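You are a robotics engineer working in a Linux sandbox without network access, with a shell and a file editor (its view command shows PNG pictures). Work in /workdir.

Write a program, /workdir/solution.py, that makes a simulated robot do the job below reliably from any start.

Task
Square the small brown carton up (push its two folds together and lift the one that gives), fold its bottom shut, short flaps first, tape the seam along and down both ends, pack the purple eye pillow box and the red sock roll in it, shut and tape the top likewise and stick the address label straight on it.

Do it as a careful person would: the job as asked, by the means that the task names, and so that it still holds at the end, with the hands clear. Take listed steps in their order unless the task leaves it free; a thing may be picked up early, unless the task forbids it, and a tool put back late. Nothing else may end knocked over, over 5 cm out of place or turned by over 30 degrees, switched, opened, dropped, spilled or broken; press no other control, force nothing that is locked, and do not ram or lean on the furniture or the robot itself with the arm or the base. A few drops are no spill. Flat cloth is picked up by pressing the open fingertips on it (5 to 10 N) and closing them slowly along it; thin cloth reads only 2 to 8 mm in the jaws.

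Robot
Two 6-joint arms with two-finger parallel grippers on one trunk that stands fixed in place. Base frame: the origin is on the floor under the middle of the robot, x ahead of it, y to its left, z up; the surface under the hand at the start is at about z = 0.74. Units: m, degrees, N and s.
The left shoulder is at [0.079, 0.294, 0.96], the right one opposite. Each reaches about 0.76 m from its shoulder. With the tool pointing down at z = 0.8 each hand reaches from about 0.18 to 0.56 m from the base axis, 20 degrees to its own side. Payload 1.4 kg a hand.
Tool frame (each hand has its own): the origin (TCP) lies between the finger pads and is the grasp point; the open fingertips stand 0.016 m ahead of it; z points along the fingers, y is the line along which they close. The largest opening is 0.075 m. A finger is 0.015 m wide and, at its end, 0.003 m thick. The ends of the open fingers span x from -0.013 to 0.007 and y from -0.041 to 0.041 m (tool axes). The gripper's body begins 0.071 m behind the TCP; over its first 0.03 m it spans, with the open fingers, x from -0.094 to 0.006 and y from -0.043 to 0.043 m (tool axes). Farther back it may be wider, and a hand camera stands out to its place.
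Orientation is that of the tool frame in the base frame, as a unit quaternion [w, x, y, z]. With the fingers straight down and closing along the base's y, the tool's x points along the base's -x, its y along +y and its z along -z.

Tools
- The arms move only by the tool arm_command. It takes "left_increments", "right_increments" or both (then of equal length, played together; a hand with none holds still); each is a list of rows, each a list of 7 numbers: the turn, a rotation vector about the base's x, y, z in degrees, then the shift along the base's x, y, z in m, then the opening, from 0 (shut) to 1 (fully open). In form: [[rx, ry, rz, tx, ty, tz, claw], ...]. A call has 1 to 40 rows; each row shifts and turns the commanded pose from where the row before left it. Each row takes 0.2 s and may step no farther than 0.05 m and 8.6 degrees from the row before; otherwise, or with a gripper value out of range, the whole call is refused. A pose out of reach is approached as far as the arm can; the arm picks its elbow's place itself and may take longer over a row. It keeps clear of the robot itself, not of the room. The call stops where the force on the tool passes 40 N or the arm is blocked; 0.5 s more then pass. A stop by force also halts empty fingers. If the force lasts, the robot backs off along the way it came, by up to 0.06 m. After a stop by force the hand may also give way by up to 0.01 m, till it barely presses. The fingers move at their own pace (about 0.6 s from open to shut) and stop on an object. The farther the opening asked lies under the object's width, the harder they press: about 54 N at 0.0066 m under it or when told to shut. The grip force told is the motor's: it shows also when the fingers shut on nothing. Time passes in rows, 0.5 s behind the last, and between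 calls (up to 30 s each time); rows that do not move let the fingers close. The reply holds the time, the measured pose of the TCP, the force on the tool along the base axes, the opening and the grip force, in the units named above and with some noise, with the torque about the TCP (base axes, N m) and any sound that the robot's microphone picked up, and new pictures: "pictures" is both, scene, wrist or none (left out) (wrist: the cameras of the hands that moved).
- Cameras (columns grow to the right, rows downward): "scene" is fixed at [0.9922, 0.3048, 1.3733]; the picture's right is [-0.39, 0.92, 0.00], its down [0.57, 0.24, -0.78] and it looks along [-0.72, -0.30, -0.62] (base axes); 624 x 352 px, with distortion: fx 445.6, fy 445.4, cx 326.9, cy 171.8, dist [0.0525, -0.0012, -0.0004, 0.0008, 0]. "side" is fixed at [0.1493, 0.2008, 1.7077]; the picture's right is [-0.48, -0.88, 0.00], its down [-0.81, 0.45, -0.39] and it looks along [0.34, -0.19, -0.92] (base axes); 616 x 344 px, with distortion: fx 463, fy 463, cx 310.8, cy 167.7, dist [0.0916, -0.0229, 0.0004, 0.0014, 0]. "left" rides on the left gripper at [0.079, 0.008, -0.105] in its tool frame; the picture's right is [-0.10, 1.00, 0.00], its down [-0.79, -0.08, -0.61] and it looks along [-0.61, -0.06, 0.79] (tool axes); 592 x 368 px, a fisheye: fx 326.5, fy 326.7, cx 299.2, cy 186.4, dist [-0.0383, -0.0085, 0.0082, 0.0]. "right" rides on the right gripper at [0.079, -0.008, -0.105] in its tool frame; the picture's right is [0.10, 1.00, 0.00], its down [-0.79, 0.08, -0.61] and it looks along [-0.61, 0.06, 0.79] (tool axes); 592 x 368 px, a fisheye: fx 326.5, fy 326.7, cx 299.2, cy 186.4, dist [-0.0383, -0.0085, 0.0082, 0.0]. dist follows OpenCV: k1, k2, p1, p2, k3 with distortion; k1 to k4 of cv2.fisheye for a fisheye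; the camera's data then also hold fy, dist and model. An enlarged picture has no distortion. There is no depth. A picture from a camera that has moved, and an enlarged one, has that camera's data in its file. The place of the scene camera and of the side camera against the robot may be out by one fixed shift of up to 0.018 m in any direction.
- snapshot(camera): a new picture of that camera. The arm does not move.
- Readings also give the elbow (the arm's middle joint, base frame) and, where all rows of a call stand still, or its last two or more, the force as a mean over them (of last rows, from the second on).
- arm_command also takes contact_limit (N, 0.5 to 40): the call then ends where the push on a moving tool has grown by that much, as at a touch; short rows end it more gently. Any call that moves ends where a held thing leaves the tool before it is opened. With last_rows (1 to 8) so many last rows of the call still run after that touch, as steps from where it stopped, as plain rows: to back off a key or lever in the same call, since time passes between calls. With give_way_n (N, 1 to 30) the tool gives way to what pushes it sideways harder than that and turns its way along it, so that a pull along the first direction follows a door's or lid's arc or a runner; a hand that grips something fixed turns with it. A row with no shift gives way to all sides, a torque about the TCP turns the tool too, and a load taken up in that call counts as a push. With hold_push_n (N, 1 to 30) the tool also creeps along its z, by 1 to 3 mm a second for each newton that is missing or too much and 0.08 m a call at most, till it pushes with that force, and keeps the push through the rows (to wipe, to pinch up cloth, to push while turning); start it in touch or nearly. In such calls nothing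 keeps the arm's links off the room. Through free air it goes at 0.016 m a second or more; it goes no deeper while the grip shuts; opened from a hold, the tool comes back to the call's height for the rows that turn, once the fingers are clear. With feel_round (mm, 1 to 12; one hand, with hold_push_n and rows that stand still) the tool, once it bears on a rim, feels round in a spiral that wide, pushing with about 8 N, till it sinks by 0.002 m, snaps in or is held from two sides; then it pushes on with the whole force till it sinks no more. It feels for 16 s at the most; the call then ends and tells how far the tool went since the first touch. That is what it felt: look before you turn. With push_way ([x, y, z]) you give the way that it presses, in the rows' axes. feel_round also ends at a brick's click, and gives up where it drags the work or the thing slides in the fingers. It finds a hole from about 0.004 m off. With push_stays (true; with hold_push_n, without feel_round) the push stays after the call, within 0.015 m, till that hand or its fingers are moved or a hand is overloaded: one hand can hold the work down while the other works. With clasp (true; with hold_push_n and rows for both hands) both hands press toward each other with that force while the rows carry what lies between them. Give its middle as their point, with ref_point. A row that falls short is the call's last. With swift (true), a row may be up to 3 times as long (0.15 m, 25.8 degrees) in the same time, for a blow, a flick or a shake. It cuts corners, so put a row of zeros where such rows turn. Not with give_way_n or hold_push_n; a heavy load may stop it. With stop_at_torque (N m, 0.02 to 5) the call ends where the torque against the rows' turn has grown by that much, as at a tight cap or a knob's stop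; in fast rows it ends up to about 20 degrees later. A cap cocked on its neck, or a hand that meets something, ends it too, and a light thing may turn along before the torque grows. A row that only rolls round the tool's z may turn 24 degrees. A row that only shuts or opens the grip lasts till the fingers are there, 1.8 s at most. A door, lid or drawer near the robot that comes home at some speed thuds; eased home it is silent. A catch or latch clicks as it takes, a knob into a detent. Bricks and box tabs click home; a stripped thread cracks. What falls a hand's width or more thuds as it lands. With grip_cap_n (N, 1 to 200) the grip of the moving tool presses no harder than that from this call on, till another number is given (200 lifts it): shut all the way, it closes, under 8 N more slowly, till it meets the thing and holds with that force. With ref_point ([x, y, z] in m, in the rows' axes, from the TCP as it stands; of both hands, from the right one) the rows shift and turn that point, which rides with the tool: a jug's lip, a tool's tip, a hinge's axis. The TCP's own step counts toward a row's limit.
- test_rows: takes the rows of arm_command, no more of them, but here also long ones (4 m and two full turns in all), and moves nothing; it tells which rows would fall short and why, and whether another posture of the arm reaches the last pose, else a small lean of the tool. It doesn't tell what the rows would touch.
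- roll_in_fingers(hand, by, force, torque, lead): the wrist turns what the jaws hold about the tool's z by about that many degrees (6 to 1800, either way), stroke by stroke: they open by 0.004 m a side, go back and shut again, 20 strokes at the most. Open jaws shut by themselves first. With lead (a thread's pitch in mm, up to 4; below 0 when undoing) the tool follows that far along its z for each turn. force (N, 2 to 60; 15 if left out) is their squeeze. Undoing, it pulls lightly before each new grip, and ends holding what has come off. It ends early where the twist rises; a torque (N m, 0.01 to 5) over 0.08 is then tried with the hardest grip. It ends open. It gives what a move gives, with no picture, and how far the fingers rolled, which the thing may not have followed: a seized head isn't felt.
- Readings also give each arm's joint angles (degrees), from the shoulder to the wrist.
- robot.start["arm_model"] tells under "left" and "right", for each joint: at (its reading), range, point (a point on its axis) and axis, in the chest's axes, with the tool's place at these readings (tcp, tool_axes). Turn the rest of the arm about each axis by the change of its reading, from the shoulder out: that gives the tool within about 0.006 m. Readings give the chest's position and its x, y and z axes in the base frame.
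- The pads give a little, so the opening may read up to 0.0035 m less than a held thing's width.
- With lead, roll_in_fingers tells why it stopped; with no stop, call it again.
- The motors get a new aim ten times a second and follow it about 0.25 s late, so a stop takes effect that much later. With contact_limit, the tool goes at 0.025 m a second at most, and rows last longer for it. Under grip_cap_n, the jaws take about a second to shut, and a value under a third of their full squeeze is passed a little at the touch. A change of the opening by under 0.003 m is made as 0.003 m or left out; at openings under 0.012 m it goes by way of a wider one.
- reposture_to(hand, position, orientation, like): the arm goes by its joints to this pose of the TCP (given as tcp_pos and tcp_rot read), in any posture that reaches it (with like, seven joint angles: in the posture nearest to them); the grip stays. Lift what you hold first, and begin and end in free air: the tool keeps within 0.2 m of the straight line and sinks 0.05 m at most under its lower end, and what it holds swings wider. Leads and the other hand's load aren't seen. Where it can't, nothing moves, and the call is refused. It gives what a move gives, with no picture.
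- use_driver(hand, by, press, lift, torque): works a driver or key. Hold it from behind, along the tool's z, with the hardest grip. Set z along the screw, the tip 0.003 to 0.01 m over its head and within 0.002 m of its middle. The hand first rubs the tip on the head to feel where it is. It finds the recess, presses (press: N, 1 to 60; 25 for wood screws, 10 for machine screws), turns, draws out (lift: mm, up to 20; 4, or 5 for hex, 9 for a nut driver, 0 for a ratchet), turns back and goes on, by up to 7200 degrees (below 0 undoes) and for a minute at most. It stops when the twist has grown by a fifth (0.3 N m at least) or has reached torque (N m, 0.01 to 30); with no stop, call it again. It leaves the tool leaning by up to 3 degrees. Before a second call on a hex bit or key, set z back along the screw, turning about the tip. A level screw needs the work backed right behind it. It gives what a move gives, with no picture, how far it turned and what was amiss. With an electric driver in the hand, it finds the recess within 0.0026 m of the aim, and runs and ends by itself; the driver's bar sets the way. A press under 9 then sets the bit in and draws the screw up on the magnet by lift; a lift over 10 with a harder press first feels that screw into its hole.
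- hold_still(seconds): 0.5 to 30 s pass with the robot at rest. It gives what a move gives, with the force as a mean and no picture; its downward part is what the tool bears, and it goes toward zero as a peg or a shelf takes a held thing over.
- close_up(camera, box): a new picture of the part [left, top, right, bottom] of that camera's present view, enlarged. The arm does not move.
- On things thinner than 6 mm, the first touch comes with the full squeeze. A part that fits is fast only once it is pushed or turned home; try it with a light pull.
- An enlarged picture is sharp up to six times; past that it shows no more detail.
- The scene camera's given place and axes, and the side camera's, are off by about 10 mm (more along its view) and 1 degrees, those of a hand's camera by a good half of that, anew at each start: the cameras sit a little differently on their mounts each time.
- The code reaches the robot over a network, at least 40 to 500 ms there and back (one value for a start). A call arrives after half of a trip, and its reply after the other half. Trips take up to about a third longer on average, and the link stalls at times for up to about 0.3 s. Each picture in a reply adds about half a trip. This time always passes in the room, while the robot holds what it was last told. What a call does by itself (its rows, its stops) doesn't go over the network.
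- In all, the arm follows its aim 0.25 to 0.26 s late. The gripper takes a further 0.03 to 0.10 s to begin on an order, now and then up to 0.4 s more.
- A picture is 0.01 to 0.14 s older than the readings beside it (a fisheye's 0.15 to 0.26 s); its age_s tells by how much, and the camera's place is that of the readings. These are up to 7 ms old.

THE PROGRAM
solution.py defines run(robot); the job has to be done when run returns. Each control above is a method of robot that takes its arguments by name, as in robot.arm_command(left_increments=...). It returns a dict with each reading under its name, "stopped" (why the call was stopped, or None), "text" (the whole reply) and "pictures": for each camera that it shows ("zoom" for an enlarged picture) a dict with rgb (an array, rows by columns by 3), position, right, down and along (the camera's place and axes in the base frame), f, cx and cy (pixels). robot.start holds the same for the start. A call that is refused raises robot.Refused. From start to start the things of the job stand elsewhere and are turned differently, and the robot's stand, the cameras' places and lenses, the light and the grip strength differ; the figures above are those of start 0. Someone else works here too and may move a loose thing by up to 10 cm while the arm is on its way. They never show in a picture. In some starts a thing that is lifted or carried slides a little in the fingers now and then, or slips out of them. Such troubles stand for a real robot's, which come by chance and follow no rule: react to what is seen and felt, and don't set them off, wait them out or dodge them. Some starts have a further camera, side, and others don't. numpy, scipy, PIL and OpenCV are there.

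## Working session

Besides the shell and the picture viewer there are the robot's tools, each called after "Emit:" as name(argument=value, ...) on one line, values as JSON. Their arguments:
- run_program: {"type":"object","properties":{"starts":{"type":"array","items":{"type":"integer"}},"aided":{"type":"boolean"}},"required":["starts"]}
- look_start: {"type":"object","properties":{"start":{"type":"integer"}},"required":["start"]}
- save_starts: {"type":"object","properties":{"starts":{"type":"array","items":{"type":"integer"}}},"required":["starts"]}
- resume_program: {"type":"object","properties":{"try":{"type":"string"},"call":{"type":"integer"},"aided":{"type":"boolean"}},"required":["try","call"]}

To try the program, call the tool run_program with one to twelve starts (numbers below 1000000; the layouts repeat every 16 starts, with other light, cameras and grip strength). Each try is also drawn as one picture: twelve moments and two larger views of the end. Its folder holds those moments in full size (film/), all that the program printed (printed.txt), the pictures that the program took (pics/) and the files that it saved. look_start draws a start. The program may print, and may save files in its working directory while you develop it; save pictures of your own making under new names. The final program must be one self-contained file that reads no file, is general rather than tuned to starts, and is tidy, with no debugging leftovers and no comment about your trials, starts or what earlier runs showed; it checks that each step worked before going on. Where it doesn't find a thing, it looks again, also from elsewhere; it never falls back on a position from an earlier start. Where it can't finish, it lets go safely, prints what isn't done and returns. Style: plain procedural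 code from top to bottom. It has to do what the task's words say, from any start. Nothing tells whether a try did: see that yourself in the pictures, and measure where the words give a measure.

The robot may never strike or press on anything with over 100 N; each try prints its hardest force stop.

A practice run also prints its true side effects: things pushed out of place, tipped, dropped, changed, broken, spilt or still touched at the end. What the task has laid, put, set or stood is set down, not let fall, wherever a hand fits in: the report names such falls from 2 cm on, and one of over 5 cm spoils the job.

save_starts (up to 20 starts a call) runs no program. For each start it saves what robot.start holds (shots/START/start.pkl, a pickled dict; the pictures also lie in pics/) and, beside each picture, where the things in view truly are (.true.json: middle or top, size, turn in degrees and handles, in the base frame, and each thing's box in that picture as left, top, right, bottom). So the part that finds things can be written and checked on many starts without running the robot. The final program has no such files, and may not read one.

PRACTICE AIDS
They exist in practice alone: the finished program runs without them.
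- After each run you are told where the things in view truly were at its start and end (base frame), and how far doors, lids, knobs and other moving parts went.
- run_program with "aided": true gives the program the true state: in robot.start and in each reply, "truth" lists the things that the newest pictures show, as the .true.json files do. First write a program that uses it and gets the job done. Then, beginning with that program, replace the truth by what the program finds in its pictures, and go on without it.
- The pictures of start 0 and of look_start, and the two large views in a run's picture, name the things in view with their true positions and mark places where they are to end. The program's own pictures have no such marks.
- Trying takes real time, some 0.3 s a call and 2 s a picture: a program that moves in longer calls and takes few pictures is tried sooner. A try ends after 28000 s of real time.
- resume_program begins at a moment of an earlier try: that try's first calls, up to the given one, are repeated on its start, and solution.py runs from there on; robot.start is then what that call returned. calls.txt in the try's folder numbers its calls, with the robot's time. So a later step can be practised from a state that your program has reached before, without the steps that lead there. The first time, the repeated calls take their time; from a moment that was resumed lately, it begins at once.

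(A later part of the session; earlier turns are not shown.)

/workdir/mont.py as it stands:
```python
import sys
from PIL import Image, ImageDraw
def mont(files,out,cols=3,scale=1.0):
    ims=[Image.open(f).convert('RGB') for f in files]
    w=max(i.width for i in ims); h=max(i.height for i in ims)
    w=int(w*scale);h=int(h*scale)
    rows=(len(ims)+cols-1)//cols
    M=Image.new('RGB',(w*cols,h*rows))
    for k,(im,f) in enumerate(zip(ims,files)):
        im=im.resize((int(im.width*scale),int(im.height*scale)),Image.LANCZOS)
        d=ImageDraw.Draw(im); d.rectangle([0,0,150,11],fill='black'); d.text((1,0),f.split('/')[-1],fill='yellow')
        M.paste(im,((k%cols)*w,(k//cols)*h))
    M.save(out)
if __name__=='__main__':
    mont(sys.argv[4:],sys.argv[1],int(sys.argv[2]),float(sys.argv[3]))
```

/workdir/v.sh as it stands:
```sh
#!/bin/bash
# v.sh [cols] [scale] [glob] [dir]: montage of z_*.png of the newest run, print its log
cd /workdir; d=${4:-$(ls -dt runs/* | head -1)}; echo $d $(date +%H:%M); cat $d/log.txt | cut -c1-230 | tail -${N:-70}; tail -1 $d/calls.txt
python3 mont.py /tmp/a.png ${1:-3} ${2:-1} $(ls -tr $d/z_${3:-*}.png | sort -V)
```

Emit:
resume_program(try="061_start0", call=602, aided=true)

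```text
start 0: the program ran to its end; ended at 952 s after 352 calls; force stops 0; side effects: none; picture: runs/064_start0/film.png
truly, at the start (base frame, m): small brown carton middle [0.44, 0.015, 0.742], turned -90.0 degrees; purple eye pillow box middle [0.338, 0.28, 0.758], turned -84.0 degrees; small brown carton inside top [0.395, 0.015, 0.818], turned -90.0 degrees; red sock roll middle [0.37, -0.32, 0.76], turned -86.0 degrees; address label middle [0.52, 0.305, 0.815], turned -90.0 degrees; small brown carton back bottom flap middle [0.351, -0.135, 0.751], turned to 0.0 degrees (shut 90.0, open 0.0); small brown carton back wall middle [0.44, -0.135, 0.751], turned to 178.0 degrees (shut 90.0, open 0.0); small brown carton front bottom flap middle [0.351, 0.015, 0.742], turned to 0.0 degrees (shut 90.0, open 0.0); small brown carton left bottom flap middle [0.355, 0.05, 0.748], turned to 0.0 degrees (shut 90.0, open 0.0); small brown carton left wall middle [0.44, 0.05, 0.748], turned to 2.0 degrees (shut 90.0, open 0.0); label feeder middle [0.546, 0.305, 0.777], turned -90.0 degrees; small brown carton back top flap middle [0.529, -0.135, 0.751], turned to 0.0 degrees (shut 90.0, open 0.0); small brown carton right top flap middle [0.525, -0.17, 0.744], turned to -0.0 degrees (shut 90.0, open 0.0); small brown carton left top flap middle [0.525, 0.05, 0.748], turned to 0.0 degrees (shut 90.0, open 0.0); small brown carton front top flap middle [0.529, 0.015, 0.742], turned to 0.0 degrees (shut 90.0, open 0.0); red tape gun middle [0.459, -0.448, 0.769], turned 5.0 degrees
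truly, at the end (base frame, m): small brown carton middle [0.477, 0.093, 0.792], turned -13.0 degrees; purple eye pillow box middle [0.482, -0.021, 0.765], turned -100.0 degrees; address label middle [0.52, 0.305, 0.815], turned -90.0 degrees; red tape gun middle [0.548, -0.351, 0.769], turned 94.0 degrees; label feeder middle [0.546, 0.305, 0.777], turned -90.0 degrees; small brown carton left top flap middle [0.391, 0.035, 0.84], turned to 88.7 degrees (shut 90.0, open 0.0); small brown carton front top flap middle [0.47, 0.063, 0.866], turned to 52.8 degrees (shut 90.0, open 0.0); small brown carton left wall middle [0.353, 0.042, 0.792], turned to 87.6 degrees (shut 90.0, open 0.0); small brown carton back top flap middle [0.449, -0.056, 0.881], turned to 3.2 degrees (shut 90.0, open 0.0)
truly, parts that move: small brown carton back bottom flap turns from 90 (shut) to 0 (open) degrees: 0 at the start, 0 to 90.2 on the way, 90 at the end; small brown carton back wall turns from 90 (shut) to 0 (open) degrees: 178 at the start, 92.3 to 178 on the way, 92.4 at the end; small brown carton front bottom flap turns from 90 (shut) to 0 (open) degrees: 0 at the start, 0 to 90.1 on the way, 90 at the end; small brown carton left bottom flap turns from 90 (shut) to 0 (open) degrees: 0 at the start, 0 to 89.9 on the way, 89.8 at the end; small brown carton left wall turns from 90 (shut) to 0 (open) degrees: 2 at the start, 2 to 87.7 on the way, 87.6 at the end; small brown carton back top flap turns from 90 (shut) to 0 (open) degrees: 0 at the start, -5.7 to 18.1 on the way, 3.2 at the end; small brown carton right top flap turns from 90 (shut) to 0 (open) degrees: -0 at the start, -0.5 to 128.6 on the way, 85.5 at the end; small brown carton left top flap turns from 90 (shut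) to 0 (open) degrees: 0 at the start, 0 to 149.8 on the way, 88.7 at the end
```

```bash
cd /workdir; N=140 ./v.sh 3 0.8 | sed 's/90. 90. 90. 90. //' | cut -c1-150
```

```text
runs/064_start0 01:06
see t 648.5 at [ 0.436 -0.05   0.792] x [-0.79  0.61 -0.  ] z [-0.  0.  1.] skew 87.7 [ 2.  1.  1. -0.]
short t 693.3 at [ 0.438 -0.05   0.792] x [-0.79  0.61 -0.  ] z [0. 0. 1.] skew 87.7 [ 1. 88.  1. 77.]
STATE short time 693.3
[0.07  0.008] [ 0.438 -0.05   0.792] 88 [ 1. 88.  1. 77.] [([1, 1, 3, -3, -1, -2], [-1, 0, 3])]
[0.045 0.008] [ 0.438 -0.05   0.792] 88 [ 1. 88.  1. 77.] [([1, 1, 3, -3, -1, -2], [-1, 0, 0])]
[0.025 0.008] [ 0.438 -0.05   0.792] 88 [ 1. 88.  1. 77.] [([1, 2, 2, -3, 0, -2], [-2, -1, 1])]
[0.012 0.008] [ 0.438 -0.05   0.792] 88 [ 1. 88.  1. 77.] [([1, 2, 2, -3, -1, -2], [-2, -1, 0])]
[0.005 0.008] [ 0.438 -0.05   0.792] 88 [ 1. 88.  1. 79.] [([1, 2, 1, -3, -1, -2], [0, -1, 4])]
[0.    0.004] [ 0.438 -0.05   0.792] 88 [ 1. 88.  1. 79.] [([1, 3, 1, -3, -1, -2], [2, 2, 9])]
[0 0] [ 0.441 -0.048  0.792] 88 [ 1. 88. -4. 80.] [([1, 4, 1, -3, 0, -2], [1, 1, 7])]
0 [ 0.441 -0.048  0.792] 88 [ 1. 88. -4. 80.] [([0, 3, -1, 1, 0, 0], [-2, 2, -12])]
9 [ 0.441 -0.048  0.792] 88 [ 1. 88. -3. 80.] [([0, 2, -2, 1, 0, 0], [2, 5, -7])]
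18 [ 0.441 -0.048  0.792] 88 [ 3. 88. -3. 80.] [([1, 1, -1, 1, -1, 0], [7, 7, -1])]
27 [ 0.44  -0.049  0.794] 88 [ 6. 88. -2. 81.] [([1, 1, -2, 1, -2, 0], [8, 8, 3])]
36 [ 0.44  -0.05   0.795] 88 [10. 88. -1. 82.] [([2, 1, -1, 1, -3, 0], [8, 8, 8])]
45 [ 0.439 -0.05   0.796] 88 [14. 88.  0. 82.] [([3, 2, -1, 1, -4, 1], [11, 7, 10])]
54 [ 0.438 -0.05   0.796] 88 [31. 88.  0. 82.] [([4, 3, -1, 1, -5, 1], [11, 2, 8])]
63 [ 0.433 -0.052  0.796] 88 [54. 89. -1. 86.] [([4, 4, -1, 3, -6, 1], [2, -3, 3])]
72 [ 0.429 -0.053  0.793] 88 [71. 89. -5. 88.] [([4, 4, 0, 4, -6, 1], [-5, -6, 2])]
81 [ 0.429 -0.053  0.792] 88 [84. 90. -6. 89.] [([3, 4, 0, 4, -6, 1], [-16, -17, -2])]
90 [ 0.429 -0.053  0.792] 88 [85. 90. -6. 89.] [([2, 4, -1, 5, -3, 1], [-15, -16, 3])]
90 [ 0.429 -0.053  0.792] 88 [87. 90. -6. 89.] [([1, 4, -1, 4, 0, 0], [-11, -11, 2])]
[0.005 0.008] [ 0.429 -0.053  0.792] 88 [87. 90. -1. 89.] [([0, 0, 0, 0, 0, 0], [0, -8, 11])]
[0.05  0.008] [ 0.429 -0.053  0.792] 88 [87. 90. -1. 89.] [([0, 0, 0, 0, 0, 0], [2, -8, 12])]
[0.098 0.008] [ 0.429 -0.053  0.792] 88 [87. 90. -1. 89.] [([0, 0, 0, 0, 0, 0], [3, -7, 13])]
0 [ 0.429 -0.053  0.792] 88 [88. 90.  2. 90.] [([1, 3, 1, -4, 0, -2], [-1, -2, -1])]
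9 [ 0.432 -0.051  0.792] 88 [89. 90.  3. 90.] [([1, 3, 1, -4, 0, -2], [-2, -2, -4])]
18 [ 0.436 -0.047  0.792] 88 [90. 90.  5. 90.] [([1, 3, 1, -4, 0, -2], [-1, -1, -4])]
27 [ 0.438 -0.046  0.792] 88 [90. 90.  8. 90.] [([1, 3, 0, -4, -1, -2], [0, -4, -3])]
36 [ 0.441 -0.043  0.792] 88 [90. 90. 10. 90.] [([2, 2, 0, -4, -1, -2], [2, -4, 0])]
45 [ 0.444 -0.041  0.792] 88 [90. 90. 13. 90.] [([2, 3, 0, -5, -2, -2], [-2, -3, -1])]
54 [ 0.446 -0.039  0.792] 88 [90. 90. 15. 90.] [([2, 3, 0, -5, -2, -2], [0, -5, 1])]
63 [ 0.449 -0.037  0.792] 88 [90. 90. 18. 90.] [([3, 3, 0, -6, -2, -1], [0, -5, 0])]
72 [ 0.456 -0.022  0.792] 88 [90. 90. 12. 90.] [([3, 4, 0, -6, -3, -1], [2, 0, 0])]
81 [ 0.457 -0.02   0.792] 88 [90. 90. 10. 90.] [([3, 4, 0, -6, -4, -1], [-4, 0, -4])]
90 [ 0.457 -0.019  0.792] 88 [90. 90.  9. 90.] [([3, 3, 0, -6, -3, -1], [-5, 1, 2])]
90 [ 0.458 -0.017  0.792] 88 [90. 90.  9. 90.] [([3, 3, 0, -7, -3, -1], [-3, 1, 0])]
long t 771.0 at [ 0.46  -0.013  0.792] x [-0.93  0.37 -0.  ] z [-0.  0.  1.] skew 87.7 [53. 89.  6. 86.]
STATE half time 771.0
tape -3.191886008369953 -26 52 [-3.19  1.03  0.56  0.86]
[0.04 1.  ] [ 0.46  -0.013  0.792] 88 [53. 89.  6. 86.] [([0, 0, 0, -1, 0, 0], [2, -2, 4])]
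[0.03 0.9 ] [ 0.46  -0.013  0.792] 88 [53. 89.  6. 86.] [([0, 1, 0, 0, -1, 0], [1, -1, 5])]
[0.02 0.8 ] [ 0.46  -0.013  0.792] 88 [60. 89.  6. 86.] [([0, 1, 0, 0, -1, 0], [1, 0, 7])]
[0.01 0.7 ] [ 0.459 -0.015  0.792] 88 [74. 89.  6. 88.] [([0, 2, 0, 0, -1, 0], [1, -2, 5])]
[0.005 0.65 ] [ 0.459 -0.016  0.792] 88 [82. 90.  6. 89.] [([0, 3, 0, 0, -1, 0], [2, -2, 3])]
[0.  0.6] [ 0.458 -0.016  0.792] 88 [89. 90.  6. 90.] [([0, 3, 0, 0, -1, 0], [2, -1, 2])]
[-0.003  0.6  ] [ 0.458 -0.016  0.792] 88 [90. 90.  6. 90.] [([0, 3, 0, 1, -1, 0], [2, -2, 3])]
[-0.003  0.6  ] [ 0.458 -0.016  0.792] 88 [90. 90.  6. 90.] [([0, 4, 0, 1, -1, 0], [2, -1, 3])]
gun r t 807.6 p [ 0.4714 -0.5105  0.7593] err [ 0.6 -0.3 -2.7] 0.3 F [4.1, -3.0, -0.2] w 0.0218 m 38 
  ! 192 815.3 right hand out of reach, approached as far as the arm can: row 26 (row 26: the arm is stretched; short by 0.008 m and 3.0 degrees)
[ -0.145  -0.045 -26.   ] roller [-36.  68.  -4.] g -55 F [ 3.  4. -2.] C [  6. -20.  -0.] [90. 90.  6. 90.] slip [ 0.  8. -2.]
[ -0.128  -0.045 -26.   ] roller [-35.  67.  -5.] g -55 F [ 5.  4. -4.] C [  6. -20.  -0.] [90. 90.  6. 90.] slip [ 1.  8. -2.]
[ -0.128  -0.045 -26.   ] roller [ 3. 77. 23.] g -63 F [ 6.  3. -4.] C [  6. -20.  -0.] [90. 90.  6. 90.] slip [ 16.  11. -16.]
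[ -0.128  -0.045 -26.   ] roller [-16.  55.  48.] g -54 F [-7.  0. -3.] C [  6. -20.  -0.] [90. 90. 11. 90.] slip [-9.  5. 20.]
[ -0.128  -0.033 -26.   ] roller [-23.  46.  56.] g -54 F [-6.  2. -3.] C [  6. -20.  -0.] [90. 90. 12. 90.] slip [-1. 10. -1.]
[ -0.128  -0.021 -26.   ] roller [-24.  44.  58.] g -54 F [ 8.  7. -7.] C [  6. -20.  -0.] [90. 90. 12. 90.] slip [-1. 10. -1.]
[ -0.128  -0.01  -26.   ] roller [-26.  42.  63.] g -53 F [-2.  3. -4.] C [  6. -20.  -0.] [90. 90. 12. 90.] slip [-1. 10. -2.]
[ -0.128  -0.003 -21.   ] roller [-86.  17.  65.] g -38 F [-14.  -2.  -2.] C [  6. -20.  -0.] [90. 90. 14. 90.] slip [ 0. 13. -2.]
[ -0.122   0.014 -18.   ] roller [-91.  18.  65.] g -35 F [-14.  -3.  -1.] C [  6. -20.  -0.] [90. 90. 12. 90.] slip [ 0. 13. -2.]
[ -0.1     0.016 -10.   ] roller [-6. 49. 32.] g -43 F [-11.  -6.  -3.] C [  6. -20.  -0.] [90. 90.  6. 90.] slip [ 0. 12.  1.]
[ -0.1     0.011 -10.   ] roller [-6. 48. 31.] g -41 F [-8. -2. -3.] C [  6. -20.  -0.] [90. 90.  6. 90.] slip [-1. 12.  1.]
[ -0.1     0.011 -10.   ] roller [-8. 48. 23.] g -41 F [-1.  1. -0.] C [  6. -20.  -0.] [90. 90.  6. 90.] slip [-1. 12.  3.]
[ -0.1     0.011 -10.   ] roller [ 2. 59. -4.] g -44 F [ 8.  3. -4.] C [  6. -20.  -0.] [90. 90.  6. 90.] slip [ 0. 12.  3.]
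[ -0.088   0.01  -10.   ] roller [  3.  54. -10.] g -41 F [-11.  -1.  -3.] C [  6. -20.  -0.] [90. 90.  6. 90.] slip [-1. 12.  1.]
[ -0.076   0.01  -10.   ] roller [  3.  53. -10.] g -39 F [-10.  -1.  -4.] C [  6. -20.  -0.] [90. 90.  6. 90.] slip [-2. 12.  1.]
[ -0.064   0.01  -10.   ] roller [  4.  52. -10.] g -37 F [-8.  2. -3.] C [  6. -20.  -0.] [90. 90.  6. 90.] slip [-2. 13.  1.]
[ -0.052   0.01  -10.   ] roller [  4.  51. -10.] g -35 F [-11.   3.  -4.] C [  6. -20.  -0.] [90. 90.  6. 90.] slip [-2. 14.  2.]
[ -0.04    0.008 -10.   ] roller [35. 47. -4.] g -38 F [-7. -3. -5.] C [ 11. -28.  -0.] [90. 90.  6. 90.] slip [-2. 12.  2.]
[ -0.022   0.008 -10.   ] roller [55. 50. -2.] g -38 F [-7. -2. -5.] C [ 11. -28.  -0.] [90. 90.  6. 90.] slip [-2. 13.  2.]
[-0.004  0.008 -5.   ] roller [75. 54. -8.] g -34 F [-8. -2. -4.] C [ 11. -28.  -0.] [90. 90.  6. 90.] slip [-1. 13.  3.]
[0.014 0.008 0.   ] roller [100.  58. -17.] g -29 F [-8. -1. -5.] C [ 11. -28.  -0.] [90. 90.  6. 90.] slip [-2. 13.  3.]
[0.032 0.008 5.   ] roller [116.  60. -24.] g -24 F [-6. -1. -2.] C [ 11. -28.  -0.] [90. 90.  6. 90.] slip [-0. 13.  4.]
[ 0.05   0.008 10.   ] roller [141.  58. -29.] g -19 F [-5.  1. -2.] C [ 12. -29.  -0.] [90. 90. 10. 90.] slip [ 0. 12.  4.]
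[ 0.068  0.008 18.   ] roller [170.  49. -35.] g -13 F [-2. -1. -3.] C [ 12. -29.  -0.] [90. 90.  9. 90.] slip [ 2. 13.  5.]
[ 0.086  0.008 26.   ] roller [190.  47. -45.] g -4 F [-3. -4. -5.] C [ 12. -29.  -0.] [90. 90.  6. 90.] slip [ 3. 12.  6.]
[ 0.104  0.008 34.   ] roller [210.  34. -46.] g 4 F [-1. -4. -2.] C [ 12. -29.  -0.] [90. 90.  6. 90.] slip [ 3. 12.  3.]
[ 0.1    0.008 45.   ] roller [207.  -7. -17.] g 17 F [0. 1. 1.] C [ 12. -29.  -0.] [90. 90.  6. 90.] slip [ 3. 11.  0.]
[ 0.104  0.014 40.   ] roller [198.  41. -38.] g 14 F [ 1.  1. -8.] C [ 12. -29.  -0.] [90. 90.  6. 90.] slip [ 3. 12.  3.]
[ 0.13   0.012 48.   ] roller [214.  65. -74.] g 25 F [-2.  1. -1.] C [ 12. -29.  -0.] [90. 90.  6. 90.] slip [ 2. 12.  3.]
[ 0.132 -0.008 52.   ] roller [196.  51. -93.] g 30 F [-1. -1.  2.] C [ 12. -29.  -0.] [90. 90.  6. 90.] slip [ 3. 11.  3.]
[ 0.13  -0.022 52.   ] roller [186.  41. -92.] g 30 F [1. 1. 4.] C [ 12. -29.  -0.] [90. 90.  6. 90.] slip [ 3. 10.  3.]
[ 0.125 -0.022 52.   ] roller [185.  42. -91.] g 29 F [ 2. -3. -6.] C [ 12. -29.  -0.] [90. 90.  6. 90.] slip [ 4. 11.  3.]
[ 0.124 -0.022 52.   ] roller [150.  61. -90.] g 34 F [ 1.  0. -3.] C [ 12. -29.  -0.] [90. 90.  6. 90.] slip [ 3. 11.  2.]
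  ! 306 900.7 right hand out of reach, approached as far as the arm can: row 1 (row 1: joint 4 at its end (1 is at the shoulder); short by 0.01 m and 
[ 0.124 -0.034 52.   ] roller [150.  64. -92.] g 35 F [-2.  0. -4.] C [ 12. -29.  -0.] [90. 90.  6. 90.] slip [ 2. 10.  3.]
  ! 309 902.1 right hand out of reach, approached as far as the arm can: row 1 (row 1: joint 4 at its end (1 is at the shoulder); short by 0.008 m and
[ 0.124 -0.046 52.   ] roller [149.  64. -92.] g 35 F [-1.  0.  2.] C [ 12. -29.  -0.] [90. 90.  6. 90.] slip [ 3. 10.  3.]
  ! 312 903.5 right hand out of reach, approached as far as the arm can: row 1 (row 1: joint 4 at its end (1 is at the shoulder); short by 0.006 m and
[ 0.124 -0.058 52.   ] roller [148.  65. -92.] g 35 F [-1.  2. -2.] C [ 12. -29.  -0.] [90. 90.  6. 90.] slip [ 4. 10.  3.]
  ! 315 904.9 right hand out of reach, approached as far as the arm can: row 1 (row 1: joint 4 at its end (1 is at the shoulder); short by 0.004 m and
[ 0.124 -0.068 52.   ] roller [147.  65. -92.] g 35 F [-0.  0.  1.] C [ 12. -29.  -0.] [90. 90.  6. 90.] slip [ 3. 10.  3.]
[ 0.124 -0.068 46.   ] roller [147.  75. -94.] g 28 F [ 0.  1. -9.] C [ 12. -29.  -0.] [90. 90.  6. 90.] slip [ 5. 10.  3.]
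[ 0.124 -0.068 40.   ] roller [150.  76. -87.] g 21 F [ 1. -1. -8.] C [ 12. -29.  -0.] [90. 90.  6. 90.] slip [ 5. 11.  3.]
[ 0.124 -0.068 34.   ] roller [153.  65. -75.] g 14 F [ 1. -0. -7.] C [ 12. -29.  -0.] [90. 90.  6. 90.] slip [ 6. 11.  4.]
[ 0.124 -0.068 28.   ] roller [147.  44. -51.] g 8 F [ 3.  4. -7.] C [ 12. -29.  -0.] [90. 90.  6. 90.] slip [ 5. 11.  4.]
[ 0.142 -0.068 28.   ] roller [213.  33. -44.] g 2 F [-1. -5. -4.] C [ 12. -29.  -0.] [90. 90.  6. 90.] slip [ 3. 12.  4.]
  ! 336 927.1 right hand out of reach, approached as far as the arm can: row 30 (row 30: joint 4 at its end (1 is at the shoulder); short by 0.008 m a
taped t 936.0 at [0.46  0.018 0.792] x [-0.97  0.22 -0.  ] z [-0. -0.  1.] skew 87.6 [53. 89.  6. 86.]
STATE state time 936.0
  ! 346 938.1 right hand out of reach, approached as far as the arm can: row 4 (row 4: joint 4 at its end (1 is at the shoulder); short by 0.028 m and
954 951.4 s close_up
```

View /tmp/a.png

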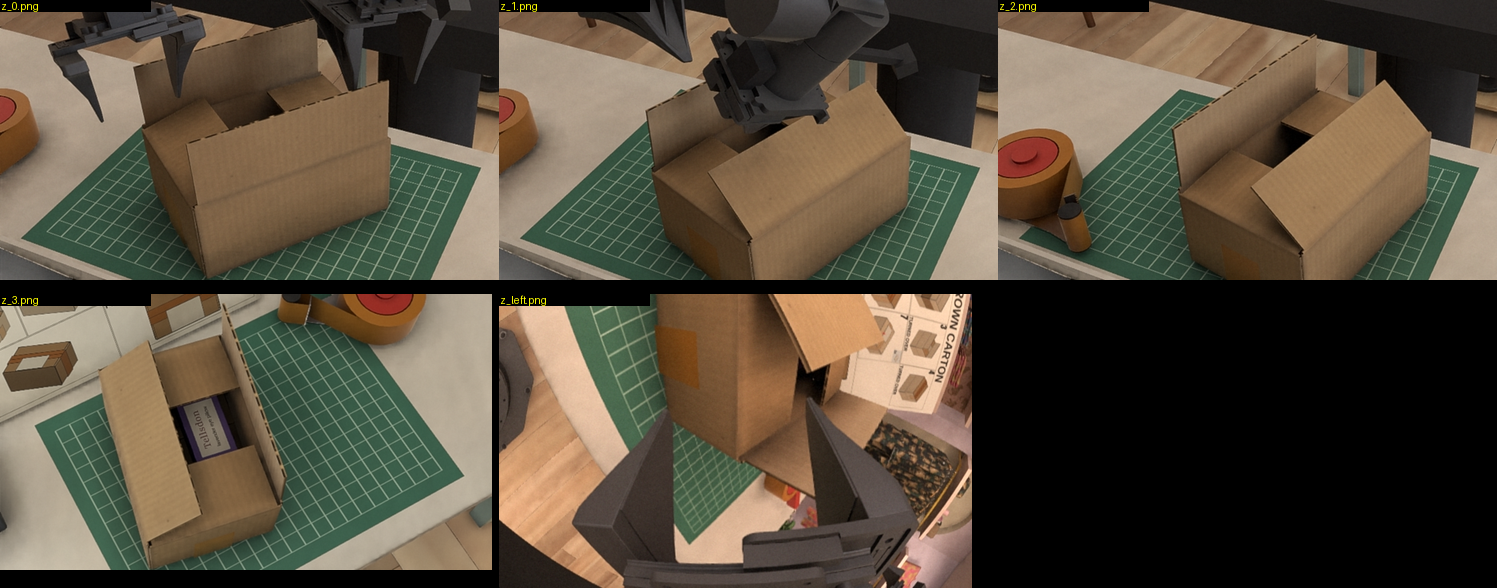

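```bash
cd /workdir && ls && wc -l dev/*.py | tail -80
```

```text
__pycache__
b.sh
dev
l.sh
mont.py
pics
runs
shots
solution.py
start0
v.sh
   195 dev/d_fit.py
   154 dev/dbg.py
   243 dev/e_cal.py
   237 dev/f_carton.py
   164 dev/g_flaps.py
    88 dev/h_pack.py
   161 dev/h_tape.py
    18 dev/kin.py
    12 dev/off.py
    11 dev/t1.py
    12 dev/t10.py
    22 dev/t11.py
    25 dev/t12.py
    21 dev/t13.py
    28 dev/t14.py
     9 dev/t15.py
    13 dev/t16.py
    10 dev/t17.py
    16 dev/t18.py
    22 dev/t19.py
    35 dev/t2.py
    10 dev/t20.py
    16 dev/t21.py
    28 dev/t22.py
    21 dev/t23.py
    10 dev/t24.py
    12 dev/t25.py
    21 dev/t26.py
    22 dev/t27.py
    11 dev/t28.py
    12 dev/t29.py
    34 dev/t3.py
    13 dev/t30.py
    13 dev/t31.py
    21 dev/t32.py
    25 dev/t4.py
    13 dev/t5.py
    39 dev/t6.py
    50 dev/t7.py
    18 dev/t8.py
    38 dev/t9.py
    15 dev/t_grid.py
    11 dev/t_kin.py
    34 dev/x01.py
    14 dev/x02.py
    27 dev/x03.py
    33 dev/x04.py
     9 dev/x05.py
    24 dev/x06.py
    32 dev/x07.py
    34 dev/x08.py
    13 dev/x09.py
    42 dev/x10.py
    15 dev/x11.py
    12 dev/x12.py
     7 dev/x13.py
    22 dev/x14.py
    13 dev/x15.py
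     3 dev/x16.py
    20 dev/x17.py
     6 dev/x18.py
    23 dev/x19.py
    18 dev/x20.py
    18 dev/x21.py
     3 dev/x22.py
    16 dev/x23.py
    16 dev/x24.py
    14 dev/x25.py
    28 dev/x26.py
    21 dev/x27.py
    28 dev/x28.py
    18 dev/x29.py
    31 dev/x30.py
    35 dev/x31.py
     6 dev/x32.py
    12 dev/x33.py
     7 dev/x34.py
    11 dev/x35.py
    10 dev/x36.py
  3053 total
```

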